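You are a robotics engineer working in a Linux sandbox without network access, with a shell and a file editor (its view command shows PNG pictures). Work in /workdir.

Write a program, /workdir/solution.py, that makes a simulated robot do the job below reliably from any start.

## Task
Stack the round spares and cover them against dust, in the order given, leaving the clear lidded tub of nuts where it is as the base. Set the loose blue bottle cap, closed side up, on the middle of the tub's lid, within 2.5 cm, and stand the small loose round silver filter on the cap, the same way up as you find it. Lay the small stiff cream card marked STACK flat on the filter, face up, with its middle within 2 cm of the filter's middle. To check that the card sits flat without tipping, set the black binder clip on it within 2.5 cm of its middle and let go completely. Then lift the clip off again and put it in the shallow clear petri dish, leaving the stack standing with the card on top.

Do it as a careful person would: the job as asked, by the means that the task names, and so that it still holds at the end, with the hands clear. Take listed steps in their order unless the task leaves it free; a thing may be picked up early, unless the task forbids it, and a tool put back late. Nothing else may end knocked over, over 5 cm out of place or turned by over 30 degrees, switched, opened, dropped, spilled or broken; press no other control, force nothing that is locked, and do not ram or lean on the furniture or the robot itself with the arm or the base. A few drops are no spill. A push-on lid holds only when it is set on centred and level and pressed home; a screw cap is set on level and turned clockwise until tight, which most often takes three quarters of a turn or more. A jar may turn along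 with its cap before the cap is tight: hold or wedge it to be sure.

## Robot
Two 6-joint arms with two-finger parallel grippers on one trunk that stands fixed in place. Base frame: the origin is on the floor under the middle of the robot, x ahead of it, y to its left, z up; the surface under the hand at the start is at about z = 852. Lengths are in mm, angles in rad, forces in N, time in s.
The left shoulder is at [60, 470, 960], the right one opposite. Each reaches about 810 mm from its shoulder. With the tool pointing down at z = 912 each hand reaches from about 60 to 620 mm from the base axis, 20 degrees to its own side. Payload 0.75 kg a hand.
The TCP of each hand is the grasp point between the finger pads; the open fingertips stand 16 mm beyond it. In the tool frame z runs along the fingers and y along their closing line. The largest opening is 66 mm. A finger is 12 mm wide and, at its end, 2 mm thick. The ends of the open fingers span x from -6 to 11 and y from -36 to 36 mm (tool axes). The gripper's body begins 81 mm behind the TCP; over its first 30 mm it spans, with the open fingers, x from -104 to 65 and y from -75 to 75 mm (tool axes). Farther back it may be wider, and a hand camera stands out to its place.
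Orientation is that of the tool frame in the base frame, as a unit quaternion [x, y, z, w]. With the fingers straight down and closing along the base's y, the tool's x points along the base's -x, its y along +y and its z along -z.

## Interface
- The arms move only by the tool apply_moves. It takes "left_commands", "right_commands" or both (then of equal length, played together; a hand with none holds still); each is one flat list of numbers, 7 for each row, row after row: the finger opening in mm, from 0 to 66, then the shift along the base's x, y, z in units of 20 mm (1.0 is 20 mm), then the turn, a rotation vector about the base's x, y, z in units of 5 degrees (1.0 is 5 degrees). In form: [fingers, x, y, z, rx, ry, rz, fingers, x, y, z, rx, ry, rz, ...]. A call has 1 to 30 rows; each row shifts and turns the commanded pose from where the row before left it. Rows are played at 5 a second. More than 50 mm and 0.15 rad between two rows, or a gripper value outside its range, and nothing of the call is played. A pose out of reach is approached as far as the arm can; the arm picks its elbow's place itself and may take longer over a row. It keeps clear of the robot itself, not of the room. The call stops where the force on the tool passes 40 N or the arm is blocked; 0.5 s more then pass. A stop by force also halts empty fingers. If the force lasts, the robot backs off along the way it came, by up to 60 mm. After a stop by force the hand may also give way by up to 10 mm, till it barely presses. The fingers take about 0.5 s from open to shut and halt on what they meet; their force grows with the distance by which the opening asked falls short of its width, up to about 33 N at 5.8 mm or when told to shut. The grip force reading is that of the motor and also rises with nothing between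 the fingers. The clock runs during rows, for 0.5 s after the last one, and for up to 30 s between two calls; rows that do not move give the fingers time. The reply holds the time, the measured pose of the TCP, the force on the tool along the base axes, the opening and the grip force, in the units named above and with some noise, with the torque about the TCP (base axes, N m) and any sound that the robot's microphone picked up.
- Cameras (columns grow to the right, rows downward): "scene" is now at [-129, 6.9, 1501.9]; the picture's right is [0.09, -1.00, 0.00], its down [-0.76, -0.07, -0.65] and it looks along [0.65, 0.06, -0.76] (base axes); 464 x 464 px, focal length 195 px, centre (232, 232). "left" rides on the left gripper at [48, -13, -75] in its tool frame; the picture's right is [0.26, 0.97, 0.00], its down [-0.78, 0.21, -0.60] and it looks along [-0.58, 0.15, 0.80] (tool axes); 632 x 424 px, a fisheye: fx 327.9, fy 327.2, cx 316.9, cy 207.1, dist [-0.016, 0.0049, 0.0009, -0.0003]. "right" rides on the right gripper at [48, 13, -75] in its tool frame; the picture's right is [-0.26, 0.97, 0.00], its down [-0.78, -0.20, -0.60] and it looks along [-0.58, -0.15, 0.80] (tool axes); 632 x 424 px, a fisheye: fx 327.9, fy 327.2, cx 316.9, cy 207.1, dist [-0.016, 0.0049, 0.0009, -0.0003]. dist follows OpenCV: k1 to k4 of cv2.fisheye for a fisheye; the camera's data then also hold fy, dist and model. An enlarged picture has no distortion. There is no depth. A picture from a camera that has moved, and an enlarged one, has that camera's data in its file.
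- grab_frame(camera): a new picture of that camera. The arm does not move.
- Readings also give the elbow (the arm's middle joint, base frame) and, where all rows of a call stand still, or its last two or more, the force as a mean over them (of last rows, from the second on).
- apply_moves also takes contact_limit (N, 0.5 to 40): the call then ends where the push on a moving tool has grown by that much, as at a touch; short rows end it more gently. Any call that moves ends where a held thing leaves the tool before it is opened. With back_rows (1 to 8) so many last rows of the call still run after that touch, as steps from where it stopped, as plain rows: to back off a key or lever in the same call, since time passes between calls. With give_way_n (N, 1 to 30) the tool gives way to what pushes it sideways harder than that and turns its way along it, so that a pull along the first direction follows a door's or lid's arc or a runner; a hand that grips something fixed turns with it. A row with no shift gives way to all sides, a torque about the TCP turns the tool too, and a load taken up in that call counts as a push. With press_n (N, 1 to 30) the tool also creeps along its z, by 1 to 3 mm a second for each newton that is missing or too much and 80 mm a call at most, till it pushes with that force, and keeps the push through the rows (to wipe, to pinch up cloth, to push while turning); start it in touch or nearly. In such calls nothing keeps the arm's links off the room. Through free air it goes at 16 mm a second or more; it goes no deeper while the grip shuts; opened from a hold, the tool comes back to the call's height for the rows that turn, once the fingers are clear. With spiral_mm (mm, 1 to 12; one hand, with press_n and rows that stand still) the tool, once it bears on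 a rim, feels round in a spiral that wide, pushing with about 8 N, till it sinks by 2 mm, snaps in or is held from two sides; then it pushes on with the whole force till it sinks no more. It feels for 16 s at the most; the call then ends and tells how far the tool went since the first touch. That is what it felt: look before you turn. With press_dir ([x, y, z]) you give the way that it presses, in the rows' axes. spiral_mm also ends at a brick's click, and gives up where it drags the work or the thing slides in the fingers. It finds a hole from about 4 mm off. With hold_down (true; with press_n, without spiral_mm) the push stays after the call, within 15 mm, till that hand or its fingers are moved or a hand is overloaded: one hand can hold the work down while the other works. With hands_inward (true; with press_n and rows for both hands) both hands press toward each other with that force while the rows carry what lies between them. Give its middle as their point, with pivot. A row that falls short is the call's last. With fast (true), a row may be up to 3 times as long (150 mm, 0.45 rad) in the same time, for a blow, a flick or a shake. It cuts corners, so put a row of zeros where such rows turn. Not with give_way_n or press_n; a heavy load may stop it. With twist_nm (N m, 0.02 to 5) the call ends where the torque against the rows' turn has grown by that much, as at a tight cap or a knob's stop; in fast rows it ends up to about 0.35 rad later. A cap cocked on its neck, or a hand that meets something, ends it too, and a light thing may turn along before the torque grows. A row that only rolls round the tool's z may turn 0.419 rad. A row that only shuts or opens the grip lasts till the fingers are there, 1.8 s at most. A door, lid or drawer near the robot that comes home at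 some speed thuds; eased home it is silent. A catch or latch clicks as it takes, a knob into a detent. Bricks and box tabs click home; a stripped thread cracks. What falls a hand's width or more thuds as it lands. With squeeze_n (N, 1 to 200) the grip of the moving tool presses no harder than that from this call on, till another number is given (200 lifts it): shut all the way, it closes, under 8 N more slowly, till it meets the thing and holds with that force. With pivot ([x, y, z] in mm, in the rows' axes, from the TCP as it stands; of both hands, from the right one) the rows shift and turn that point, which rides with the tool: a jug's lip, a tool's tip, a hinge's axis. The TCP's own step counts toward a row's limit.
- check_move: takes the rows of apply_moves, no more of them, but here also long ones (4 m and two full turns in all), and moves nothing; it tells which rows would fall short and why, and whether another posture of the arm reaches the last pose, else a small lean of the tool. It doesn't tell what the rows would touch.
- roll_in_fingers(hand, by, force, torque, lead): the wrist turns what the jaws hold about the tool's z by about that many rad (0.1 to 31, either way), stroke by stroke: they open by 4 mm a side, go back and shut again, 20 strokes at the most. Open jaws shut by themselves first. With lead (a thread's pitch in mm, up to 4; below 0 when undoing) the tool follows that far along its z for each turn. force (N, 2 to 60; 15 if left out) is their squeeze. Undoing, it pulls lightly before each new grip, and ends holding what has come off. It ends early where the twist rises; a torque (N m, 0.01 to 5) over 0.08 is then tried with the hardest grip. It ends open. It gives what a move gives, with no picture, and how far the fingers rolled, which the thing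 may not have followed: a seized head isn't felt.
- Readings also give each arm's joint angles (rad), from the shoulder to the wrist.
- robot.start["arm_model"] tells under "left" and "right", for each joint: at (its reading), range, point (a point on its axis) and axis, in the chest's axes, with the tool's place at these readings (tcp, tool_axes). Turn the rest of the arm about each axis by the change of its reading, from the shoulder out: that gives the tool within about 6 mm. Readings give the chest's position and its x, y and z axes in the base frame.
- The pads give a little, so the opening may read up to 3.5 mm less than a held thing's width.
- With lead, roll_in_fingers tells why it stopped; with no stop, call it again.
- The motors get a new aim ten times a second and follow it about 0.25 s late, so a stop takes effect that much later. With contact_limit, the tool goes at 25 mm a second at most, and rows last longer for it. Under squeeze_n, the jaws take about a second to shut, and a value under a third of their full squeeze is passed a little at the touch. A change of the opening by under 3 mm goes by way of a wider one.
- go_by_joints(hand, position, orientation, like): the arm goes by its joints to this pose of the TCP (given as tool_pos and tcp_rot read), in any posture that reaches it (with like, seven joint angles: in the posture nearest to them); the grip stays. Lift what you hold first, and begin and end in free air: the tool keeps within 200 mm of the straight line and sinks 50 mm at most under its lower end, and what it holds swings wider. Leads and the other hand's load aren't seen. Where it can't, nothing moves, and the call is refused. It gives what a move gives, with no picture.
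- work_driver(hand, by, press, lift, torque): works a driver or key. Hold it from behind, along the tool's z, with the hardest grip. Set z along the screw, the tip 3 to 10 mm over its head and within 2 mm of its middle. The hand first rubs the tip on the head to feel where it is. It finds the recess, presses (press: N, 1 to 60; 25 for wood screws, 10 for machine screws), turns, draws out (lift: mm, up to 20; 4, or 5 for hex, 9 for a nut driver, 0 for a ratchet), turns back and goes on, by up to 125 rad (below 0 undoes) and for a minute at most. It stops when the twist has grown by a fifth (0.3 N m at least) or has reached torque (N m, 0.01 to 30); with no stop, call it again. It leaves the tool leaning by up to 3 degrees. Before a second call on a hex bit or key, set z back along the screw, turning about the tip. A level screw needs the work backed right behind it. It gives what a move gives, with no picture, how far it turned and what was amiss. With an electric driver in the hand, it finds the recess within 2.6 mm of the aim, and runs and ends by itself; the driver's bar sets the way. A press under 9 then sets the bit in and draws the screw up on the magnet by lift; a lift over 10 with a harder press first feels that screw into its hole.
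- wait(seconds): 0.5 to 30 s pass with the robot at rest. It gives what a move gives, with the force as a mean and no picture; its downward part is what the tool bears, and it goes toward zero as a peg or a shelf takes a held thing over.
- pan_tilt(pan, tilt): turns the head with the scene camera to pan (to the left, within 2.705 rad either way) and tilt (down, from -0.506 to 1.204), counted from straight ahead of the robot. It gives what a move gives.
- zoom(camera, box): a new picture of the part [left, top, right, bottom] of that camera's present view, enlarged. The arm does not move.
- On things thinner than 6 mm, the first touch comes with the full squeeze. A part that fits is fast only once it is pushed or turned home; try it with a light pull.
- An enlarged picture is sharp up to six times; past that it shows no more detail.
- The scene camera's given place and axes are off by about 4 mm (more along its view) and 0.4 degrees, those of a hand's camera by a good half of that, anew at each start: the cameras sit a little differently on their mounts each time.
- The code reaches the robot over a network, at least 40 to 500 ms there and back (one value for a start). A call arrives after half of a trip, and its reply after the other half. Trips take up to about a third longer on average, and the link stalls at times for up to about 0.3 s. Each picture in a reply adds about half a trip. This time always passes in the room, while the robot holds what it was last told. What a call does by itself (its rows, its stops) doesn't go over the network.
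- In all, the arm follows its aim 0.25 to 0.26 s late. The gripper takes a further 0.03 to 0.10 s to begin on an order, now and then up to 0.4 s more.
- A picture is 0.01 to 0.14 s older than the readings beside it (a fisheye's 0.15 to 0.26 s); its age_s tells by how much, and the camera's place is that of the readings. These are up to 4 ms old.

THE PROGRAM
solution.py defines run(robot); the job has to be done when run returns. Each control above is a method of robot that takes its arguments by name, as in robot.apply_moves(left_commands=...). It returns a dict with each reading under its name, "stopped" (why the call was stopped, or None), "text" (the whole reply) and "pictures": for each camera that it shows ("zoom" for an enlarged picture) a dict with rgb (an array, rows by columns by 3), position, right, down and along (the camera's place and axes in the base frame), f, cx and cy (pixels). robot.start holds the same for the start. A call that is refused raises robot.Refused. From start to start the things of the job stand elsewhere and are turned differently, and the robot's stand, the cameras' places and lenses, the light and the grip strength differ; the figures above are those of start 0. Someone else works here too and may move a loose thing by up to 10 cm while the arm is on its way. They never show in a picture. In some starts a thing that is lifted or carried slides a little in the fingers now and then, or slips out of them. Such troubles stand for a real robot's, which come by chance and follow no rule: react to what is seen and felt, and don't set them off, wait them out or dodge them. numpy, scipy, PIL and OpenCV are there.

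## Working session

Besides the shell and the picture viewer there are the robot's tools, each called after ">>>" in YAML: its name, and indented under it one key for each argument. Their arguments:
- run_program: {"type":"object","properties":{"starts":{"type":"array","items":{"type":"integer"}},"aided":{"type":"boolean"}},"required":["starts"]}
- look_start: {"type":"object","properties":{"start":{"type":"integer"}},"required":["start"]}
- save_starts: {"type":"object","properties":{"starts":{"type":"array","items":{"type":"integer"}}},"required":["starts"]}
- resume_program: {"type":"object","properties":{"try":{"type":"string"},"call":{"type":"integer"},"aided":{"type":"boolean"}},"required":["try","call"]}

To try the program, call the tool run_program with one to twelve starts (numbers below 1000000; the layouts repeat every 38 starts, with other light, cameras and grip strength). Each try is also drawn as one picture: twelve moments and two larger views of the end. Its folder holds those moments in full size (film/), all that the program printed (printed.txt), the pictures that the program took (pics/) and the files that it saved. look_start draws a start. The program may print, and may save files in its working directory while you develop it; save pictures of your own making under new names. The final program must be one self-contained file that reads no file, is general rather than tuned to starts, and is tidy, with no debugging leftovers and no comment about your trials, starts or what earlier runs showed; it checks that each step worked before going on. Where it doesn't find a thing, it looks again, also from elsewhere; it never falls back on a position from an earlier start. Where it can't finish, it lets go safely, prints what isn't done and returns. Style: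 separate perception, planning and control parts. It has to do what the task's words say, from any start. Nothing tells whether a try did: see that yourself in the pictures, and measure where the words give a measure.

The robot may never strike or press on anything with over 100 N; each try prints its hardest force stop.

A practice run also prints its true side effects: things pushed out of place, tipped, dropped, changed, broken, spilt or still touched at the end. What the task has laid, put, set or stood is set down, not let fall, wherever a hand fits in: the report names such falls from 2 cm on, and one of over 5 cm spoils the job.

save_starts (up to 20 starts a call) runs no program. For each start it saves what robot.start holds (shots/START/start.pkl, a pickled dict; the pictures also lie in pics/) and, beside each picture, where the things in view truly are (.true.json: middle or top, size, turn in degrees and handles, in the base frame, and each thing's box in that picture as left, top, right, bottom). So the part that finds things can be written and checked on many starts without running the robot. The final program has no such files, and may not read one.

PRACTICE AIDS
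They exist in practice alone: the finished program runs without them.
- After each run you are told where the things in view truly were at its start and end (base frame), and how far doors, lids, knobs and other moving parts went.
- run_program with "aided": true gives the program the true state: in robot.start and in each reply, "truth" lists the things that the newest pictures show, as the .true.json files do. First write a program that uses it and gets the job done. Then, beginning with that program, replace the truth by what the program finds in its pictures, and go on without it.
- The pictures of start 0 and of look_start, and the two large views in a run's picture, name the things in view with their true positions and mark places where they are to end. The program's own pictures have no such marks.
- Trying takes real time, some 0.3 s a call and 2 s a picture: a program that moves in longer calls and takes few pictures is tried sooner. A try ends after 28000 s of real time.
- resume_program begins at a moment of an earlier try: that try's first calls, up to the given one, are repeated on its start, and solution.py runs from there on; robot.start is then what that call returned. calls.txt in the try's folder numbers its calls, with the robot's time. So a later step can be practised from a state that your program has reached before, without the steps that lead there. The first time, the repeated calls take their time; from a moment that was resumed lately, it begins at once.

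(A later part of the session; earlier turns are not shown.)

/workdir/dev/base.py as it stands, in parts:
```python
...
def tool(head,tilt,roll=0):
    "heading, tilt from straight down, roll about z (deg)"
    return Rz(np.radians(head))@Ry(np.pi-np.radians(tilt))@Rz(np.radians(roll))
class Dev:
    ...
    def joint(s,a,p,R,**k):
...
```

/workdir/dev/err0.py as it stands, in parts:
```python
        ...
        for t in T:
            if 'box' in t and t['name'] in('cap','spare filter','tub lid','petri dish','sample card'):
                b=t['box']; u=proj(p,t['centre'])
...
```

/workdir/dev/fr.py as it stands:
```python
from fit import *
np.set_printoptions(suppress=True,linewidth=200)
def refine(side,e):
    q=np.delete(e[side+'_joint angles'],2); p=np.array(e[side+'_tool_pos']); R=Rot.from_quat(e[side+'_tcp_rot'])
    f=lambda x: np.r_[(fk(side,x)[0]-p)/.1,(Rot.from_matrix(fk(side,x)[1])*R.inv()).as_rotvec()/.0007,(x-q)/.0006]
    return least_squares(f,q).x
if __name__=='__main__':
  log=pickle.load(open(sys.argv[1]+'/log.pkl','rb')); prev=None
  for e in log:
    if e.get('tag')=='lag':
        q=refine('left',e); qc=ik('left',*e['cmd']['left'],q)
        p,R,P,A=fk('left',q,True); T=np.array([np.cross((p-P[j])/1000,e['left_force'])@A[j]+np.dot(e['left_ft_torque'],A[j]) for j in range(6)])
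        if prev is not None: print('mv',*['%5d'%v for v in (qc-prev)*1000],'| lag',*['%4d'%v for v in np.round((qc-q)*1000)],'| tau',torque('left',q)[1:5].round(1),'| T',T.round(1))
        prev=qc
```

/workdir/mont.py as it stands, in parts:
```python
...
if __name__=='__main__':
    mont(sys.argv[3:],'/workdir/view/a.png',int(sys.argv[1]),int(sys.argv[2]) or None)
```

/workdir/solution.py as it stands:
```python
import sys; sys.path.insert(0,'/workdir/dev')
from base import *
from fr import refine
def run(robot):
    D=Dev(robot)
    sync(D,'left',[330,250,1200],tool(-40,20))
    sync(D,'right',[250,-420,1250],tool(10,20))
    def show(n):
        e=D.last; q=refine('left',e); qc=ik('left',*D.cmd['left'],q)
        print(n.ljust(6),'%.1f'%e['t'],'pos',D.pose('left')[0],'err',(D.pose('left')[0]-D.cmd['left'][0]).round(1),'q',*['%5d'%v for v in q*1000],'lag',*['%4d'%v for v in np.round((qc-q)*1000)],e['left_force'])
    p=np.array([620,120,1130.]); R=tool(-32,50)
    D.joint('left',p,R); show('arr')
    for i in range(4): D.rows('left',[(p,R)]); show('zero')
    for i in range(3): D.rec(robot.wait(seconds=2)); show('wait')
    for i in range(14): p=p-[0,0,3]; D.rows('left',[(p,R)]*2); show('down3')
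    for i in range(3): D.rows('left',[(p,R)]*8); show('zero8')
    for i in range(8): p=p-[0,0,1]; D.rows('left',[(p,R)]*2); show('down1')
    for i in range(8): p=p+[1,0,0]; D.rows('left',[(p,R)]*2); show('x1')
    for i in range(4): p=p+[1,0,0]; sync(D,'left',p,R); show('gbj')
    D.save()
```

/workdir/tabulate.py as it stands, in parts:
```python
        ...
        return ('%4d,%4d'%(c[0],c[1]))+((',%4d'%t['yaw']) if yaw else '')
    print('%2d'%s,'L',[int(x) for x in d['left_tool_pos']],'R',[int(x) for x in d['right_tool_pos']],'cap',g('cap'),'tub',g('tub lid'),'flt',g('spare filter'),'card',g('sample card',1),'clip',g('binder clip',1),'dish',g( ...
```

```bash
mkdir -p /workdir/src; cd /workdir/src; cat > 00_header.py <<'E'
"""Stack a cap, a filter and a card on a tub, test the card with a binder clip, put the clip away.

Lengths are in mm, angles in rad, places in the robot's base frame.  The parts of the file:

  geometry    arm kinematics and camera models
  perception  self-calibration on the bench's pattern; finding and measuring the things
  planning    hand poses and paths that are in reach and clear of the things
  control     moving the soft-jointed arms and the fingers
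  job         the steps, each checked before the next
"""
from dataclasses import dataclass, field, replace

import cv2
import numpy as np
from scipy.optimize import least_squares
from scipy.spatial.transform import Rotation

BENCH_Z = 852.0
UP = np.array([0.0, 0.0, 1.0])
SIDES = ("left", "right")


class Trouble(Exception):
    """A step could not be done."""
E
cat > 10_geometry.py <<'E'
# ======================================================================================
# Geometry
# ======================================================================================

SHOULDER = {"left": np.array([60.0, 470.0, 960.0]), "right": np.array([60.0, -470.0, 960.0])}
MIRROR = {"left": -1.0, "right": 1.0}
UPPER_ARM = np.array([59.55, 0.0, 300.0])
FOREARM = 300.0
WRIST_TO_TCP = 200.0
JOINT_RANGE = np.array([[-3.054, 3.054], [-1.815, 1.221], [0.035, 3.106],
                        [-3.054, 3.054], [-1.832, 2.199], [-3.054, 3.054]])


def about_x(angle):
    c, s = np.cos(angle), np.sin(angle)
    return np.array([[1.0, 0.0, 0.0], [0.0, c, -s], [0.0, s, c]])


def about_y(angle):
    c, s = np.cos(angle), np.sin(angle)
    return np.array([[c, 0.0, s], [0.0, 1.0, 0.0], [-s, 0.0, c]])


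def about_z(angle):
    c, s = np.cos(angle), np.sin(angle)
    return np.array([[c, -s, 0.0], [s, c, 0.0], [0.0, 0.0, 1.0]])


def turn_by(vector):
    return cv2.Rodrigues(np.asarray(vector, float))[0]


def turn_of(matrix):
    return Rotation.from_matrix(matrix).as_rotvec()


def norm(vectors):
    return np.linalg.norm(vectors, axis=-1)


def unit(vectors):
    return vectors / np.maximum(norm(vectors), 1e-9)[..., None]


def wrap(angle, period=2 * np.pi):
    return (angle + period / 2) % period - period / 2


def bearing(vector):
    return np.arctan2(vector[1], vector[0])


@dataclass(frozen=True, eq=False)
class Pose:
    """A frame: its origin and its axes (as columns)."""
    at: np.ndarray
    axes: np.ndarray = field(default_factory=lambda: np.eye(3))

    def __matmul__(self, inner):
        return Pose(self.outward(inner.at), self.axes @ inner.axes)

    def outward(self, points):
        return np.asarray(points) @ self.axes.T + self.at

    def inward(self, points):
        return (np.asarray(points) - self.at) @ self.axes

    def inverse(self):
        return Pose(-self.at @ self.axes, self.axes.T)

    def shifted(self, shift):
        return Pose(self.at + shift, self.axes)

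    def nudged(self, change):
        """Shifted by change[:3] and turned about its origin by change[3:] (outer axes)."""
        return Pose(self.at + change[:3], turn_by(change[3:]) @ self.axes)

    def change_to(self, other):
        return np.r_[other.at - self.at, turn_of(other.axes @ self.axes.T)]

    @property
    def yaw(self):
        return bearing(self.axes[:, 0])

    @property
    def lean(self):
        return np.arccos(np.clip(self.axes[2, 2], -1.0, 1.0))


def level_pose(at, yaw=0.0):
    return Pose(np.array(at, float), about_z(yaw))


def hand_axes(heading, tilt, roll=0.0):
    """Fingers swung from straight down towards `heading` by `tilt`, then rolled."""
    return about_z(heading) @ about_y(np.pi - tilt) @ about_z(roll)


def arm_chain(side, joints):
    """The elbow, the wrist and the pose of the TCP."""
    mirror = MIRROR[side]
    axes = about_z(mirror * joints[0]) @ about_y(joints[1])
    elbow = SHOULDER[side] + axes @ UPPER_ARM
    axes = axes @ about_y(joints[2])
    wrist = elbow + FOREARM * axes[:, 2]
    axes = axes @ about_z(mirror * joints[3]) @ about_y(joints[4]) @ about_z(mirror * joints[5])
    return elbow, wrist, Pose(wrist + WRIST_TO_TCP * axes[:, 2], axes)


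def forward(side, joints):
    return arm_chain(side, joints)[2]


def jacobian(side, joints):
    pose = forward(side, joints)
    return np.array([pose.change_to(forward(side, joints + step)) / 1e-4
                     for step in 1e-4 * np.eye(6)]).T


def postures(side, pose, margin=0.1):
    """The elbow-up joint vectors that give this pose, `margin` inside the joints' ranges."""
    mirror, upper = MIRROR[side], norm(UPPER_ARM)
    wrist = pose.at - WRIST_TO_TCP * pose.axes[:, 2] - SHOULDER[side]
    span = norm(wrist)
    if not 100.0 < span < upper + FOREARM:
        return []
    heading, slope = bearing(wrist), np.arctan2(norm(wrist[:2]), wrist[2])
    above = np.arccos((upper ** 2 + span ** 2 - FOREARM ** 2) / (2 * upper * span))
    below = np.arccos((FOREARM ** 2 + span ** 2 - upper ** 2) / (2 * FOREARM * span))
    shoulder = slope - above - np.arctan2(UPPER_ARM[0], UPPER_ARM[2])
    rest = (about_z(heading) @ about_y(slope + below)).T @ pose.axes
    found = []
    for flip in (1.0, -1.0):
        joints = np.array([mirror * heading, shoulder, slope + below - shoulder,
                           mirror * np.arctan2(flip * rest[1, 2], flip * rest[0, 2]),
                           flip * np.arccos(np.clip(rest[2, 2], -1.0, 1.0)),
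                           mirror * np.arctan2(flip * rest[2, 1], -flip * rest[2, 0])])
        if np.all(joints > JOINT_RANGE[:, 0] + margin) and np.all(joints < JOINT_RANGE[:, 1] - margin):
            found.append(joints)
    return found


def nearest_posture(side, pose, joints):
    found = postures(side, pose, margin=0.03)
    return min(found, key=lambda other: np.abs(other - joints).sum()) if found else None


def joints_for(side, pose, guess):
    """Sharpen coarse joint readings with the finer reading of the tool's pose."""
    weight = np.repeat([1 / 0.1, 1 / 0.0007], 3)
    slope = weight[:, None] * jacobian(side, guess)
    miss = weight * forward(side, guess).change_to(pose)
    return guess + np.linalg.solve(slope.T @ slope + np.eye(6) / 0.0007 ** 2, slope.T @ miss)


@dataclass(frozen=True, eq=False)
class View:
    """A picture, the pose of its camera (axes: right, down, along) and its lens."""
    camera: str
    rgb: np.ndarray
    pose: Pose
    focal: np.ndarray
    centre: np.ndarray
    fisheye: np.ndarray = None
    motors: np.ndarray = None
    opening: float = 66.0

    @property
    def size(self):
        return np.array(self.rgb.shape[1::-1])

    def project(self, points):
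        """Pixel (column, row) of each point; far outside the picture if it lies behind."""
        local = self.pose.inward(points)
        if self.fisheye is None:
            flat = local[..., :2] / np.maximum(local[..., 2:], 1e-3)
        else:
            radius = np.maximum(norm(local[..., :2]), 1e-9)
            angle = np.minimum(np.arctan2(radius, local[..., 2]), 1.6)
            flat = local[..., :2] * (angle * self._stretch(angle) / radius)[..., None]
        return np.clip(self.centre + self.focal * flat, -2e4, 2e4)

    def rays(self, pixels):
        flat = (np.asarray(pixels, float) - self.centre) / self.focal
        if self.fisheye is not None:
            radius = angle = np.maximum(norm(flat), 1e-9)
            for _ in range(4):
                angle = radius / self._stretch(angle)
            flat = flat * (np.tan(np.minimum(angle, 1.5)) / radius)[..., None]
        return unit(np.concatenate([flat, np.ones_like(flat[..., :1])], -1)) @ self.pose.axes.T

    def on_level(self, pixels, height):
        return meet_level(self.pose.at, self.rays(pixels), height)

    def shows(self, points, border=2.0):
        pixels = self.project(points)
        return np.all((pixels > border) & (pixels < self.size - 1 - border), axis=-1)

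    def _stretch(self, angle):
        return 1 + sum(k * angle ** (2 * n + 2) for n, k in enumerate(self.fisheye))


def meet_level(origin, rays, height):
    return origin + rays * ((height - origin[2]) / np.minimum(rays[..., 2:], -1e-3))
E
cat > 20_calibration.py <<'E'
# ======================================================================================
# Perception: self-calibration on the bench's mottled pattern
# ======================================================================================

CELL = 2.0
BENCH_AREA = ((200.0, 860.0), (-500.0, 620.0))
FINGER_HULL = np.array([[x, y, z] for z, xs, ys in ((17, (-7, 12), (-1, 3)), (-20, (-13, 16), (-1, 24)),
                                                    (-50, (-17, 19), (-1, 48)), (-85, (-17, 19), (-1, 48)))
                        for x in xs for y in ys], float)


def level_grid(area, height, cell):
    xs, ys = (np.arange(low, high, cell) for low, high in area)
    return np.stack([*np.meshgrid(xs, ys, indexing="ij"), np.full((len(xs), len(ys)), height)], -1)


BENCH_GRID = level_grid(BENCH_AREA, BENCH_Z, CELL)


def sample(image, pixels):
    """Values of an image at an array (rows x columns x 2) of sub-pixel places."""
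    pixels = pixels.astype(np.float32)
    return cv2.remap(image, pixels[..., 0], pixels[..., 1], cv2.INTER_LINEAR,
                     borderMode=cv2.BORDER_REPLICATE)


def blur(image, sigma):
    return cv2.GaussianBlur(image, (0, 0), sigma)


def grow(mask, pixels):
    disc = cv2.getStructuringElement(cv2.MORPH_ELLIPSE, (2 * pixels + 1,) * 2)
    return cv2.dilate(mask.astype(np.uint8), disc) > 0


def brightness(view):
    return np.log(view.rgb.astype(np.float32).mean(-1) + 4.0)


def finger_mask(view, hand):
    """Where the fingers of the hand that carries this camera are in its picture."""
    mask = np.zeros(view.rgb.shape[:2], np.uint8)
    share = np.linspace(0.0, 1.0, 6)[:, None, None, None]
    hull = (FINGER_HULL[:, None] * share + FINGER_HULL[None] * (1 - share)).reshape(-1, 3)
    for sign in (1.0, -1.0):
        points = hand.outward((hull + [0.0, view.opening / 2, 0.0]) * [1.0, sign, 1.0])
        points = points[view.pose.inward(points)[:, 2] > 8.0]
        cv2.fillConvexPoly(mask, cv2.convexHull(view.project(points).astype(np.int32)), 1)
    return mask > 0


def bench_pattern(view, grid, hidden=None):
    """The band-passed picture laid on the bench, and where it shows bare bench."""
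    pixels = view.project(grid)
    valid = view.shows(grid, 3.0) & (unit(grid - view.pose.at)[..., 2] < -0.3)
    if hidden is not None:
        valid &= sample(grow(hidden, 6).astype(np.uint8), pixels) == 0
    shade = sample(blur(brightness(view), 0.8), pixels)
    if valid.any():
        odd = np.abs(shade - np.percentile(shade[valid], 30)) > 0.75
        valid &= ~grow(odd & valid, 2)
    weight = valid.astype(np.float32)
    fine, coarse = (blur(shade * weight, s) / (blur(weight, s) + 1e-4) for s in (1.0, 8.0))
    return np.clip(fine - coarse, -0.3, 0.3) * weight, valid


def bench_map(tiles):
    """One pattern of the whole bench from the scene camera's enlarged tiles."""
    total, weights = 0.0, 1e-6
    for tile in tiles:
        pattern, valid = bench_pattern(tile, BENCH_GRID)
        weight = np.minimum(cv2.distanceTransform(valid.astype(np.uint8), cv2.DIST_L2, 3), 20.0)
        total, weights = total + pattern * weight, weights + weight
    return (total / weights).astype(np.float32)


def peak_offset(before, peak, after):
    return 0.5 * (before - after) / np.minimum(before - 2 * peak + after, -1e-9)


def match_patterns(pattern, valid, reference, reach, half=9):
    """Grid cells of `pattern` and the cells of `reference` that show the same spot."""
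    reference = np.pad(reference, reach)
    stride = 5 if reach < 20 else 8
    filled = cv2.blur(valid.astype(np.float32), (2 * half + 1,) * 2, borderType=cv2.BORDER_CONSTANT)
    pairs = []
    for i, j in stride * np.argwhere(filled[::stride, ::stride] > 0.85):
        patch = pattern[max(i - half, 0):i + half + 1, max(j - half, 0):j + half + 1]
        if patch.shape != (2 * half + 1,) * 2 or patch.std() < 0.008:
            continue
        window = reference[i - half:i + half + 2 * reach + 1, j - half:j + half + 2 * reach + 1]
        score = cv2.matchTemplate(window, patch, cv2.TM_CCOEFF_NORMED)
        a, b = np.unravel_index(score.argmax(), score.shape)
        if score[a, b] > 0.65 and 0 < min(a, b) and max(a, b) < 2 * reach:
            pairs.append([i, j, i + a - reach + peak_offset(*score[a - 1:a + 2, b]),
                          j + b - reach + peak_offset(*score[a, b - 1:b + 2])])
    if len(pairs) < 25:
        return None
    pairs = np.array(pairs, np.float32)
    agree = cv2.findHomography(pairs[:, :2].copy(), pairs[:, 2:].copy(), cv2.RANSAC,
                               0.7 if reach < 5 else 2.0)[1]
    if agree is None or agree.sum() < max(25, 0.3 * len(pairs)):
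        return None
    return pairs[agree.ravel() > 0]


class Calibration:
    """Joint offsets, camera mounts and bench height that make all cameras agree on the bench."""

    ARM_SPREAD = np.r_[0.03, 0.015, 0.015, 0.06, 0.06, 0.06, [2.0] * 3, [0.004] * 3]
    SPREAD = np.r_[ARM_SPREAD, ARM_SPREAD, [5.0] * 3, [0.007] * 3, 1.0]
    PART = {"left": slice(0, 12), "right": slice(12, 24), "scene": slice(24, 30)}

    def __init__(self, mounts):
        self.mounts = mounts
        self.errors = np.zeros(len(self.SPREAD))
        self.scene_pose = None
        self.reference = None
        self.sightings = {}

    def set_map(self, tiles):
        self.scene_pose = tiles[0].pose
        self.reference = bench_map(tiles)

    @property
    def bench(self):
        return BENCH_Z + self.errors[-1]

    def offsets(self, side):
        return self.errors[self.PART[side]][:6]

    def hand(self, view):
        return forward(view.camera, view.motors + self.offsets(view.camera))

    def corrected(self, view):
        return replace(view, pose=self._camera(view.camera, view.motors, self.errors))

    def hidden(self, view):
        if view.camera == "scene":
            return np.zeros(view.rgb.shape[:2], bool)
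        return finger_mask(view, self.hand(view))

    def learn(self, view, reaches):
        """Match a hand camera's picture to the map, ever more narrowly; tell if that worked."""
        before = self.errors
        for reach in reaches:
            sighting = self._sight(self.corrected(view), reach)
            if sighting is None:
                self.sightings.pop(view, None)
                self.errors = before
                return False
            self.sightings[view] = sighting
            self._solve()
        return True

    def misfit(self, side):
        """The angle by which this hand's pictures typically still disagree with the map."""
        misses = [norm(self._miss(view, self.errors)) for view in self.sightings if view.camera == side]
        return np.median(np.concatenate(misses)) if misses else np.inf

    def _camera(self, camera, motors, errors):
        part = errors[self.PART[camera]]
        if camera == "scene":
            return self.scene_pose.nudged(part)
        return forward(camera, motors + part[:6]) @ self.mounts[camera].nudged(part[6:])

    def _spots(self, scene_rays, errors):
        scene = self._camera("scene", None, errors)
        return meet_level(scene.at, scene_rays @ scene.axes.T, BENCH_Z + errors[-1])

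    def _sight(self, view, reach):
        """Rays of the hand camera and of the scene camera to the same spots, in their own axes."""
        def scene_rays(cells):
            spots = BENCH_GRID[0, 0] + CELL * np.concatenate([cells, 0 * cells[..., :1]], -1)
            return unit(self.scene_pose.inward(spots))

        grid = self._spots(unit(self.scene_pose.inward(BENCH_GRID)), self.errors)
        pairs = match_patterns(*bench_pattern(view, grid, self.hidden(view)), self.reference, reach)
        if pairs is None:
            return None
        pairs = pairs[np.linspace(0, len(pairs) - 1, min(len(pairs), 120)).astype(int)].astype(float)
        own = unit(view.pose.inward(self._spots(scene_rays(pairs[:, :2]), self.errors)))
        return own, scene_rays(pairs[:, 2:])

    def _miss(self, view, errors):
        own, scene_rays = self.sightings[view]
        camera = self._camera(view.camera, view.motors, errors)
        return unit(camera.inward(self._spots(scene_rays, errors))) - own

    def _solve(self):
        def misses(scaled):
            errors = scaled * self.SPREAD
            rays = np.concatenate([self._miss(view, errors) for view in self.sightings])
            rays = rays / (1 + (norm(rays)[:, None] / 0.004) ** 2) ** 0.25
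            return np.r_[rays.ravel() / 0.004, scaled]

        self.errors = least_squares(misses, self.errors / self.SPREAD, method="lm",
                                    xtol=1e-4, ftol=1e-5).x * self.SPREAD
E
cat > 60_control.py <<'E'
# ======================================================================================
# Control
# ======================================================================================

OPEN = 66.0
LIGHT_JOINTS = np.array([True, False, False, True, True, True])


class Blocked(Trouble):
    """A move was stopped before its end."""


def friction_band(side, joints):
    """Middle and half width of the range by which each joint's aim can lead it while it rests."""
    elbow, wrist, tool = arm_chain(side, joints)
    outward = unit(np.r_[(wrist - SHOULDER[side])[:2], 0.0])
    levers = (np.array([elbow, wrist, tool.at]) - SHOULDER[side]) @ outward / 1000.0
    load = levers @ [11.0, 13.0, 4.6]
    middle = [0.0, -0.0023 * load, -0.006, 0.0, 0.0, 0.0]
    half = [0.002, 0.010 + 0.0008 * abs(load), 0.008, 0.003, 0.004, 0.003]
    return np.array(middle), np.array(half)


class Link:
    """The robot, its latest readings and its cameras."""

    def __init__(self, robot):
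        self.robot = robot
        self.readings = robot.start
        self.calibration = Calibration({
            side: self._tool(side).inverse() @ self._pose(robot.start["pictures"][side]) for side in SIDES})
        self._wide = {name: self._view(name, picture) for name, picture in robot.start["pictures"].items()}

    def call(self, control, **arguments):
        try:
            reply = getattr(self.robot, control)(**arguments)
        except self.robot.Refused as refusal:
            raise Trouble(f"{control} was refused: {refusal}") from refusal
        if "left_tool_pos" in reply:
            self.readings = reply
        return reply

    def motors(self, side, tool=None):
        coarse = np.delete(self.readings[f"{side}_joint angles"], 2)
        return joints_for(side, tool or self._tool(side), coarse)

    def picture(self, camera):
        """A full picture, placed by the readings alone."""
        picture = self.call("grab_frame", camera=camera)["pictures"][camera]
        self._wide[camera] = self._view(camera, picture)
        return self._wide[camera]

    def enlarged(self, camera, middle, half):
        """An enlarged square of the camera's view, placed by the readings alone."""
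        size = self._wide[camera].size
        half = min(max(half, size[0] / 12), size.min() / 2)
        middle = np.clip(middle, half, size - half)
        box = [float(edge) for edge in np.r_[middle - half, middle + half]]
        return self._view(camera, self.call("zoom", camera=camera, box=box)["pictures"]["zoom"])

    def outlook(self, camera):
        """What the camera covers now, without taking a picture."""
        motors = None if camera == "scene" else self.motors(camera)
        return self.calibration.corrected(replace(self._wide[camera], motors=motors))

    def close_up(self, camera, points):
        """A calibrated, enlarged picture that holds these points."""
        pixels = self.outlook(camera).project(points)
        low, high = pixels.min(0), pixels.max(0)
        return self.calibration.corrected(self.enlarged(camera, (low + high) / 2, (high - low).max() / 2))

    def _tool(self, side):
        return Pose(np.array(self.readings[f"{side}_tool_pos"]),
                    Rotation.from_quat(self.readings[f"{side}_tcp_rot"]).as_matrix())

    @staticmethod
    def _pose(picture):
        axes = np.array([picture["right"], picture["down"], picture["along"]]).T
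        return Pose(np.array(picture["position"]), Rotation.from_matrix(axes).as_matrix())

    def _view(self, camera, picture):
        view = View(camera, picture["rgb"], self._pose(picture),
                    np.array([picture["f"], picture.get("fy", picture["f"])]),
                    np.array([picture["cx"], picture["cy"]]) - 0.5,
                    picture["dist"] if picture.get("model") == "fisheye" else None)
        if camera == "scene":
            return view
        tool = view.pose @ self.calibration.mounts[camera].inverse()
        return replace(view, motors=self.motors(camera, tool), opening=self.readings[f"{camera}_grip_width"])


class Arm:
    """One arm.  Poses and joints are the calibrated ones; friction is made up for joint by joint."""

    def __init__(self, link, side):
        self.link, self.side = link, side
        self.opening = OPEN
        self._forget_aim()

    @property
    def joints(self):
        return self.link.motors(self.side) + self.link.calibration.offsets(self.side)

    @property
    def pose(self):
        return forward(self.side, self.joints)

    @property
    def width(self):
        return self.link.readings[f"{self.side}_grip_width"]

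    def follow(self, path, pace=30.0, **options):
        """Go through these joint vectors, by about `pace` mm a row, easing in and out."""
        knots = np.array([self.joints, *path])
        poses = [forward(self.side, joints) for joints in knots]
        changes = np.array([a.change_to(b) for a, b in zip(poses, poses[1:])])
        lengths = np.maximum(norm(changes[:, :3]), 330.0 * np.abs(np.diff(knots, axis=0)).max(1))
        lengths = np.r_[0.0, np.cumsum(np.maximum(lengths, 330.0 * norm(changes[:, 3:])) + 1e-6)]
        rows = int(np.ceil(1.3 * lengths[-1] / pace))
        time = np.arange(1, rows + 1) / rows
        along = lengths[-1] * (time - 0.3 * np.sin(2 * np.pi * time) / (2 * np.pi))
        self._drive(np.array([np.interp(along, lengths, column) for column in knots.T]).T, **options)

    def straight(self, target, pace=20.0, **options):
        path = straight_path(self.side, self.joints, target)
        if path is None:
            raise Trouble(f"the {self.side} hand cannot go straight to {target.at.round()}")
        self.follow(path, pace, **options)

    def swing(self, joints):
        """Go to a posture through free air, also where the wrist has to flip."""
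        aim = joints - self.link.calibration.offsets(self.side)
        pose = forward(self.side, aim)
        reply = self.link.call("go_by_joints", hand=self.side, position=pose.at.tolist(),
                               orientation=Rotation.from_matrix(pose.axes).as_quat().tolist(),
                               like=np.insert(aim, 2, 0.0).tolist())
        self._check(reply)
        middle, half = friction_band(self.side, joints)
        self._aim = aim
        self._lead = np.clip((joints - self.joints - middle) / half, -1.0, 1.0)

    def settle(self, target, point=(0.0, 0.0, 0.0), tolerance=0.8, lean=0.03, tries=10):
        """Bring a point of the hand to where `target` has it; the wrist does the fine work."""
        for _ in range(tries):
            miss = self._miss(self.pose, target, point)
            if norm(miss[:3]) < tolerance and norm(miss[3:]) < lean:
                break
            goal = self.wrist_posture(target, point)
            miss = self._miss(forward(self.side, goal), target, point)
            if norm(miss[:3]) > 0.9 * tolerance or norm(miss[3:]) > 0.9 * lean:
                goal = nearest_posture(self.side, target, self.joints)
            if goal is None:
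                raise Trouble(f"{target.at.round()} is out of the {self.side} hand's reach")
            self.follow([goal], pace=8.0)
        return norm(self._miss(self.pose, target, point)[:3])

    def wrist_posture(self, target, point=(0.0, 0.0, 0.0)):
        """The joints that come nearest to `target` with shoulder and elbow left as they are."""
        joints, weight = self.joints, np.repeat([1.0, 25.0], 3)
        for _ in range(3):
            pose, slope = forward(self.side, joints), jacobian(self.side, joints)
            slope[:3] += np.cross(slope[3:].T, pose.axes @ point).T
            slope = np.vstack([weight[:, None] * slope[:, LIGHT_JOINTS], 3.0 * np.eye(4)])
            miss = np.r_[weight * self._miss(pose, target, point), np.zeros(4)]
            joints[LIGHT_JOINTS] += np.linalg.lstsq(slope, miss, rcond=None)[0]
        return joints

    def fingers(self, opening, rows=1, **options):
        """Open or shut the fingers evenly over so many rows."""
        openings = np.linspace(self.opening, opening, rows + 1)[1:]
        self._play([self._aim] * (rows + 2), [*openings, opening, opening], **options)

    @staticmethod
    def _miss(pose, target, point):
        return np.r_[target.outward(point) - pose.outward(point), pose.change_to(target)[3:]]

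    def _drive(self, path, **options):
        """Play one row for each joint vector, then rest the aims in the middle of their bands."""
        start = self.joints
        middle, half = friction_band(self.side, start)
        bias = self._aim - start - middle - self._lead * half
        moving = np.abs(np.r_[[start], path] - start).max(0) > 0.0008
        aims, lead, last = [], self._lead, start
        for joints in path:
            lead = np.where(np.abs(joints - last) > 1e-5, np.sign(joints - last), lead) * moving
            middle, half = friction_band(self.side, joints)
            aims.append(joints + bias + middle + lead * half)
            last = joints
        aims += [aims[-1]] * 2
        self._play(aims, [self.opening] * len(aims), **options)
        self._lead = np.clip((self._aim - bias - self.joints - middle) / half, -1.0, 1.0)

    def _play(self, aims, openings, **options):
        rows, pose = [], forward(self.side, self._aim)
        for aim, opening in zip(aims, openings):
            change = pose.change_to(forward(self.side, aim))
            parts = int(np.ceil(max(norm(change[:3]) / 48.0, norm(change[3:]) / 0.145, 1e-9)))
            rows += [np.r_[opening, change[:3] / 20.0 / parts, np.degrees(change[3:]) / 5.0 / parts]] * parts
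            pose = pose.nudged(change)
        self._aim, self.opening = aims[-1], openings[-1]
        for batch in np.array_split(np.array(rows), int(np.ceil(len(rows) / 30))):
            self._check(self.link.call("apply_moves", **{f"{self.side}_commands": batch.ravel().tolist()},
                                       **options))

    def _check(self, reply):
        if reply["stopped"]:
            self._forget_aim()
            raise Blocked(f"the {self.side} arm was stopped: {reply['stopped']}")

    def _forget_aim(self):
        self._aim, self._lead = self.link.motors(self.side), np.zeros(6)
E
cat > 50_planning.py <<'E'
def straight_path(side, joints, target):
    """Joint vectors along the straight line to a pose, or None where the arm cannot follow it."""
    start = forward(side, joints)
    change = start.change_to(target)
    steps = int(np.ceil(max(norm(change[:3]) / 15.0, norm(change[3:]) / 0.06, 1e-9)))
    path = [joints]
    for step in range(1, steps + 1):
        joints = nearest_posture(side, start.nudged(change * step / steps), joints)
        if joints is None or np.abs(joints - path[-1]).max() > 0.5:
            return None
        path.append(joints)
    return path[1:]
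E
cd ..; cat > build.py <<'E'
import glob,sys
parts=[open(f).read().strip('\n') for f in sorted(glob.glob('/workdir/src/*.py'))]
lib='\n\n\n'.join(parts)+'\n'
open('/workdir/dev/sol.py','w').write(lib)
tail=''.join('\n\n'+open(f).read() for f in sys.argv[1:])
open('/workdir/solution.py','w').write(lib+tail)
compile(lib+tail,'solution.py','exec')
E
cat > dev/x_common.py <<'E'
import pickle, time
np.set_printoptions(suppress=True,linewidth=200,precision=2)
D=np.radians
def truth(link,name):
    for t in link.truths.values():
        if t['name']==name: return t
def spy(link):
    link.truths={t['name']:t for t in link.robot.start.get('truth') or []}
    call=link.call
    def c(*a,**k):
        r=call(*a,**k)
        for t in r.get('truth') or []: link.truths[t['name']]=t
        return r
    link.call=c
def dumpviews(name,obj):
    def conv(o):
        if isinstance(o,View): return {'__view':1,**{k:conv(v) for k,v in o.__dict__.items()}}
        if isinstance(o,Pose): return {'__pose':1,'at':o.at,'axes':o.axes}
        if isinstance(o,(list,tuple)): return [conv(x) for x in o]
        if isinstance(o,dict): return {k:conv(v) for k,v in o.items()}
        return o
    pickle.dump(conv(obj),open(name,'wb'))
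CAL={'left':[((350,270,1090),-35,0,0),((330,330,1060),-10,15,45),((400,180,1060),-65,20,-40),((450,260,1050),-25,30,0),((400,40,1090),-35,45,60),((380,60,1090),-80,35,-50),((300,200,1060),-50,5,0)],
     'right':[((320,-170,1090),50,0,0),((340,-80,1060),65,15,40),((330,-130,1060),25,20,-45),((400,-60,1070),50,30,0),((330,-20,1080),70,25,-60)]}
def prepare(robot):
    link=Link(robot); spy(link); arms={s:Arm(link,s) for s in SIDES}; cal=link.calibration
    L,R=arms['left'],arms['right']
    p=L.pose
    if p.at[1]>480:
        L.straight(p.shifted([-15,0,0])); L.straight(Pose(np.array([p.at[0]-15,560,min(p.at[2],1170)]),p.axes),30); L.straight(Pose(np.array([215,400,1170.]),hand_axes(D(-10),0)),30)
    park={s:postures(s,Pose(np.array([280,-MIRROR[s]*380.,1220]),hand_axes(MIRROR[s]*D(22),D(15))))[0] for s in SIDES}
    for s in SIDES: arms[s].swing(park[s])
    link.call('pan_tilt',pan=0.0,tilt=0.75)
    sc=link.picture('scene')
    tiles=[link.enlarged('scene',sc.project([x,y,BENCH_Z]),39) for x,ys in((360,(420,220,20,-180,-380)),(610,(420,180,-60,-300))) for y in ys]
    cal.set_map(tiles); views=[]
    for s in SIDES:
        n=0
        for at,h,t,r in CAL[s]:
            a=arms[s]; a.follow([nearest_posture(s,Pose(np.array(at,float),hand_axes(D(h),D(t),D(r))),a.joints)],40)
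            v=link.picture(s); views.append(v); t0=time.time()
            ok=cal.learn(v,(40,8,3) if n==0 else (15,3)); n+=ok
            if not ok: print('view failed',s,at)
        arms[s].follow([park[s]],40)
    for v in list(cal.sightings): cal.learn(v,(3,))
    e=cal.errors
    for s in SIDES: x=e[cal.PART[s]]; print(s,np.degrees(x[:6]),x[6:9],np.degrees(x[9:]),'misfit px %.2f'%(cal.misfit(s)*328))
    print('scene',e[24:27],np.degrees(e[27:30]),'bench',e[30])
    return link,arms,park,tiles,views
E
cat > dev/x1.py <<'E'
def run(robot):
    link,arms,park,tiles,views=prepare(robot)
    out={'tiles':tiles,'views':views,'errors':link.calibration.errors,'mounts':link.calibration.mounts,'truth':link.truths,'close':{}}
    for n,r in(('cap',40),('tub lid',90),('spare filter',40),('sample card',80),('binder clip',40),('petri dish',60)):
        t=truth(link,n)
        if t: out['close'][n]=link.close_up('scene',np.array(t['centre'])+r*np.r_[np.eye(3),-np.eye(3)])
    dumpviews('survey.pkl',out)
    L=arms['left']; rng=np.random.default_rng(1)
    for at,h,t in(((450,250,1120),-30,40),((640,120,1120),-31,50)):
        T=Pose(np.array(at,float),hand_axes(D(h),D(t)))
        L.follow([nearest_posture('left',T,L.joints)],40); print('arrive',L.pose.at-T.at)
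        for k in range(3):
            T=T.shifted(rng.uniform(-12,12,3)*[1,1,2]); t0=link.readings['t']
            L.straight(T,10); a=L.pose.at-T.at; m=L.settle(T); print('  straight',a,'settle %.1f'%m,np.degrees(L.pose.change_to(T)[3:]),'t %.0f'%(link.readings['t']-t0))
E
python3 build.py dev/x_common.py dev/x1.py
```

```text
(no output)
```

>>> run_program:
  starts: [19,37]
  aided: true

```text
start 19: the program ran to its end; ended at 127 s after 80 calls; force stops 0; side effects: none; picture: runs/007_start19/film.png
truly, at the start (base frame, mm): cap middle [600.0, 250.0, 865.0], turned -90.0 degrees; tub lid middle [677.0, 127.0, 973.0], turned -168.0 degrees; spare filter middle [531.0, 305.0, 863.0], turned -85.0 degrees; sample card middle [420.0, -205.0, 918.0], turned -90.0 degrees; binder clip middle [476.0, -68.0, 858.0], turned -23.0 degrees; weighing dish top [447.0, 173.0, 856.0], turned 20.0 degrees; box of nitrile gloves middle [420.0, -270.0, 885.0], turned -90.0 degrees; petri dish middle [447.0, 173.0, 859.0], turned 20.0 degrees; clip jaw middle [476.0, -68.0, 864.0], turned to -0.0 degrees (shut 0.0, open 35.0); mains connector middle [554.0, -61.0, 860.0], turned 0.0 degrees; result slip middle [547.0, -290.0, 852.0], its own corners [[522.0, -210.0, 852.0], [522.0, -370.0, 852.0], [572.0, -370.0, 853.0], [572.0, -210.0, 852.0]], 100% lying open; left toolbox latch middle [582.0, -389.0, 991.0], turned to -0.0 degrees (shut 0.0, open 100.0); tool drawer middle [443.0, 220.0, 719.0], slid to 0.0 (shut 0.0, open 360.0); pen middle [587.0, -300.0, 857.0], turned -90.0 degrees; tub of tube nuts middle [677.0, 127.0, 911.0], turned -168.0 degrees
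truly, at the end (base frame, mm): cap middle [600.0, 250.0, 865.0], turned -90.0 degrees; tub lid middle [677.0, 127.0, 973.0], turned -168.0 degrees; spare filter middle [531.0, 305.0, 863.0], turned -85.0 degrees; sample card middle [420.0, -205.0, 918.0], turned -90.0 degrees; binder clip middle [476.0, -68.0, 858.0], turned -23.0 degrees; weighing dish top [447.0, 173.0, 856.0], turned 20.0 degrees; tub of tube nuts middle [677.0, 127.0, 911.0], turned -168.0 degrees; tube nut middle [658.0, 123.0, 862.0], turned -168.0 degrees; tube nut middle [667.0, 143.0, 862.0], turned -76.0 degrees; tube nut middle [675.0, 108.0, 862.0], turned -145.0 degrees; tube nut middle [690.0, 141.0, 862.0], turned -99.0 degrees; tube nut middle [694.0, 119.0, 862.0], turned -122.0 degrees; petri dish middle [447.0, 173.0, 859.0], turned 20.0 degrees; mains connector middle [554.0, -61.0, 860.0], turned 0.0 degrees; clip jaw middle [476.0, -68.0, 864.0], turned to -0.0 degrees (shut 0.0, open 35.0); calibration record middle [662.0, -97.0, 852.0], its own corners [[588.0, 8.0, 852.0], [588.0, -202.0, 852.0], [736.0, -202.0, 852.0], [736.0, 8.0, 853.0]], 100% lying open
truly, parts that move: clip jaw turns from 0 (shut) to 35 (open) degrees: -0 at the start, -0 to -0 on the way, -0 at the end; left toolbox latch turns from 0 (shut) to 100 (open) degrees: -0 at the start, -0 to -0 on the way, -0 at the end; tool drawer slides from 0 (shut) to 360 (open) mm: 0 at the start, 0 to 0 on the way, 0 at the end; right lid latch turns from 0 (shut) to 90 (open) degrees: 90 at the start, 90 to 90 on the way, 90 at the end
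left [ 1.95  0.29 -0.23 -1.2  -5.78 -1.98] [-3.08  0.82  1.03] [ 0.28 -0.1   0.01] misfit px 0.41
right [-2.62 -0.6   0.57  2.75  1.65  4.43] [-0.55 -1.99 -0.19] [-0.2   0.03  0.04] misfit px 0.42
scene [15.96  4.83 -3.53] [ 0.3  -0.19 -1.82] bench -0.026706843277006675
arrive [-1.49 -1.09 -5.55]
  straight [-1.78 -0.57 -4.89] settle 0.7 [-0.59  0.14 -0.09] t 11
  straight [-0.46 -0.65  0.67] settle 0.6 [-0.02  0.14 -0.05] t 3
  straight [-0.02  0.35 -0.55] settle 0.7 [ 0.1  -0.05 -0.06] t 2
arrive [-0.84  1.93 10.26]
  straight [ 1.29 -0.7  -6.15] settle 1.2 [ 0.39  0.33 -0.04] t 17
  straight [ 0.6  -0.42 -0.4 ] settle 0.4 [0.23 0.23 0.11] t 8
  straight [-0.34  0.99  3.33] settle 0.6 [-0.31 -0.02 -0.12] t 8

start 37: the program ran to its end; ended at 139 s after 82 calls; force stops 0; side effects: none; picture: runs/007_start37/film.png
truly, at the start (base frame, mm): cap middle [550.0, 200.0, 865.0], turned -90.0 degrees; tub lid middle [491.0, 71.0, 973.0], turned -6.0 degrees; spare filter middle [363.0, 318.0, 863.0], turned -114.0 degrees; sample card middle [370.0, -255.0, 918.0], turned -90.0 degrees; binder clip middle [392.0, -142.0, 858.0], turned -111.0 degrees; weighing dish top [346.0, 151.0, 856.0], turned -42.0 degrees; read key middle [243.0, 755.0, 1128.0], slid to -0.0 (shut 0.0, open 2.0); span key middle [243.0, 792.0, 1128.0], slid to -0.0 (shut 0.0, open 2.0); pump button middle [223.0, 697.0, 1042.0], slid to -0.0 (shut 0.0, open 2.0); print button middle [225.0, 792.0, 1042.0], slid to -0.0 (shut 0.0, open 2.0); analyser lid middle [280.0, 882.0, 1181.0], turned to 183.5 degrees (shut 0.0, open 184.0); printer flap middle [222.0, 745.0, 985.0], turned to 0.0 degrees (shut 0.0, open 80.0); right lid latch middle [248.0, 635.0, 978.0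], turned to 90.0 degrees (shut 0.0, open 90.0); power button middle [225.0, 763.0, 914.0], slid to -0.0 (shut 0.0, open 2.0); clip jaw middle [392.0, -142.0, 864.0], turned to -0.0 degrees (shut 0.0, open 35.0); dust cap middle [220.0, 896.0, 916.0], turned -91.0 degrees
truly, at the end (base frame, mm): cap middle [550.0, 200.0, 865.0], turned -90.0 degrees; tub lid middle [491.0, 71.0, 973.0], turned -6.0 degrees; spare filter middle [363.0, 318.0, 863.0], turned -114.0 degrees; sample card middle [370.0, -255.0, 918.0], turned -90.0 degrees; binder clip middle [392.0, -142.0, 858.0], turned -111.0 degrees; weighing dish top [346.0, 151.0, 856.0], turned -42.0 degrees; tub of tube nuts middle [491.0, 71.0, 911.0], turned -6.0 degrees; tube nut middle [510.0, 69.0, 862.0], turned -6.0 degrees; tube nut middle [499.0, 88.0, 862.0], turned 17.0 degrees; tube nut middle [495.0, 52.0, 862.0], turned 86.0 degrees; tube nut middle [477.0, 84.0, 862.0], turned 40.0 degrees; tube nut middle [474.0, 62.0, 862.0], turned 63.0 degrees; vent sample canister middle [680.0, 392.0, 920.0], turned 90.0 degrees; left toolbox latch middle [532.0, -439.0, 991.0], turned to -0.0 degrees (shut 0.0, open 100.0); box of nitrile gloves middle [370.0, -320.0, 885.0], turned -90.0 degrees; mains connector middle [504.0, -111.0, 860.0], turned 0.0 degrees
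truly, parts that move: read key slides from 0 (shut) to 2 (open) mm: -0 at the start, -0 to -0 on the way, -0 at the end; span key slides from 0 (shut) to 2 (open) mm: -0 at the start, -0 to -0 on the way, -0 at the end; pump button slides from 0 (shut) to 2 (open) mm: -0 at the start, -0 to -0 on the way, -0 at the end; print button slides from 0 (shut) to 2 (open) mm: -0 at the start, -0 to -0 on the way, -0 at the end; analyser lid turns from 0 (shut) to 184 (open) degrees: 183.5 at the start, 183.5 to 183.5 on the way, 183.5 at the end; printer flap turns from 0 (shut) to 80 (open) degrees: 0 at the start, 0 to 0 on the way, 0 at the end; right lid latch turns from 0 (shut) to 90 (open) degrees: 90 at the start, 90 to 90 on the way, 90 at the end; power button slides from 0 (shut) to 2 (open) mm: -0 at the start, -0 to -0 on the way, -0 at the end
left [-0.15  0.13 -0.07  1.15 -1.82  4.04] [-0.99  0.05 -0.28] [-0.2  -0.08 -0.02] misfit px 0.33
right [ 1.    0.35 -0.43 -3.56 -0.89 -1.34] [-1.99  0.23 -1.87] [ 0.08 -0.13 -0.01] misfit px 0.35
scene [ 1.18 -4.76  3.93] [-0.05  0.3   0.25] bench -0.4505719791574019
arrive [-1.73  1.06 -1.59]
  straight [-0.28 -1.02 -1.28] settle 0.5 [0.11 0.16 0.23] t 4
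  straight [-0.23  0.11 -1.63] settle 0.5 [ 0.18 -0.21  0.21] t 13
  straight [0.46 0.03 2.16] settle 0.7 [-0.01  0.16 -0.16] t 9
arrive [-0.41  0.69  2.62]
  straight [ 1.25 -1.28 -2.2 ] settle 0.5 [-0.03  0.11 -0.05] t 7
  straight [ 0.45 -2.8  -0.29] settle 0.7 [-0.12  0.01  0.27] t 14
  straight [1.8  1.53 2.16] settle 0.5 [-0.22  0.04 -0.33] t 3
```

```bash
cd /workdir; cat > dev/util.py <<'E'
import sys,pickle,glob,os,time
sys.path.insert(0,'/workdir/dev')
from sol import *
np.set_printoptions(suppress=True,linewidth=200,precision=2)
def load(f):
    def conv(o):
        if isinstance(o,dict):
            if '__view' in o: return View(**{k:conv(v) for k,v in o.items() if k!='__view'})
            if '__pose' in o: return Pose(o['at'],o['axes'])
            return {k:conv(v) for k,v in o.items()}
        if isinstance(o,list): return [conv(x) for x in o]
        return o
    return conv(pickle.load(open(f,'rb')))
def ring(c,r,z,n=72):
    a=np.linspace(0,2*np.pi,n); return np.c_[c[0]+r*np.cos(a),c[1]+r*np.sin(a),np.full(n,z)]
def draw(view,lines=(),dots=(),scale=1,gamma=1,text=None):
    im=view.rgb if gamma==1 else (255*(view.rgb/255.)**gamma).astype(np.uint8)
    im=cv2.resize(im,None,fx=scale,fy=scale,interpolation=cv2.INTER_CUBIC).copy()
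    for l in lines:
        u=(view.project(l)+.5)*scale-.5; cv2.polylines(im,[(u*16).astype(np.int32)],False,(255,0,0),1,cv2.LINE_AA,4)
    for l in dots:
        for u in ((view.project(l)+.5)*scale-.5).reshape(-1,2): cv2.circle(im,(int(u[0]*16),int(u[1]*16)),12,(255,0,0),-1,cv2.LINE_AA,4)
    if text: cv2.putText(im,text,(3,14),cv2.FONT_HERSHEY_SIMPLEX,.45,(255,255,0),1,cv2.LINE_AA)
    return im
def show(ims,cols=4,size=None,out='/workdir/view/a.png'):
    if size: ims=[cv2.resize(i,(size,int(i.shape[0]*size/i.shape[1])),interpolation=cv2.INTER_AREA) for i in ims]
    h=max(i.shape[0] for i in ims); w=max(i.shape[1] for i in ims); rows=(len(ims)+cols-1)//cols
    M=np.zeros((h*rows,w*min(cols,len(ims)),3),np.uint8)
    for k,i in enumerate(ims):
        if i.ndim==2: i=np.dstack([i]*3)
        M[k//cols*h:k//cols*h+i.shape[0],k%cols*w:k%cols*w+i.shape[1]]=i
    cv2.imwrite(out,M[...,::-1])
def calib(d):
    c=Calibration(d['mounts']); c.errors=d['errors']; c.scene_pose=d['tiles'][0].pose; return c
E
cat > dev/t2.py <<'E'
from util import *
ims=[]
for run in sys.argv[1:]:
    d=load(run+'/survey.pkl'); T=d['truth']
    for n in('cap','tub lid','sample card','petri dish'):
        if n not in d['close']: continue
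        c=T[n]['centre']; v=d['close'][n]
        if n=='cap': L=[ring(c,23.5,878)]
        if n=='tub lid': L=[ring(c,60.5,974)]
        if n=='petri dish': L=[ring(c,44,866)]
        if n=='sample card': L=[np.array(c)+np.array([[38,63.5,0],[38,-63.5,0],[-38,-63.5,0],[-38,63.5,0],[38,63.5,0]])]
        ims.append(draw(v,L))
show(ims,4)
E
cd dev; python3 t2.py ../runs/007_start19 ../runs/007_start37
```

```text
(no output)
```

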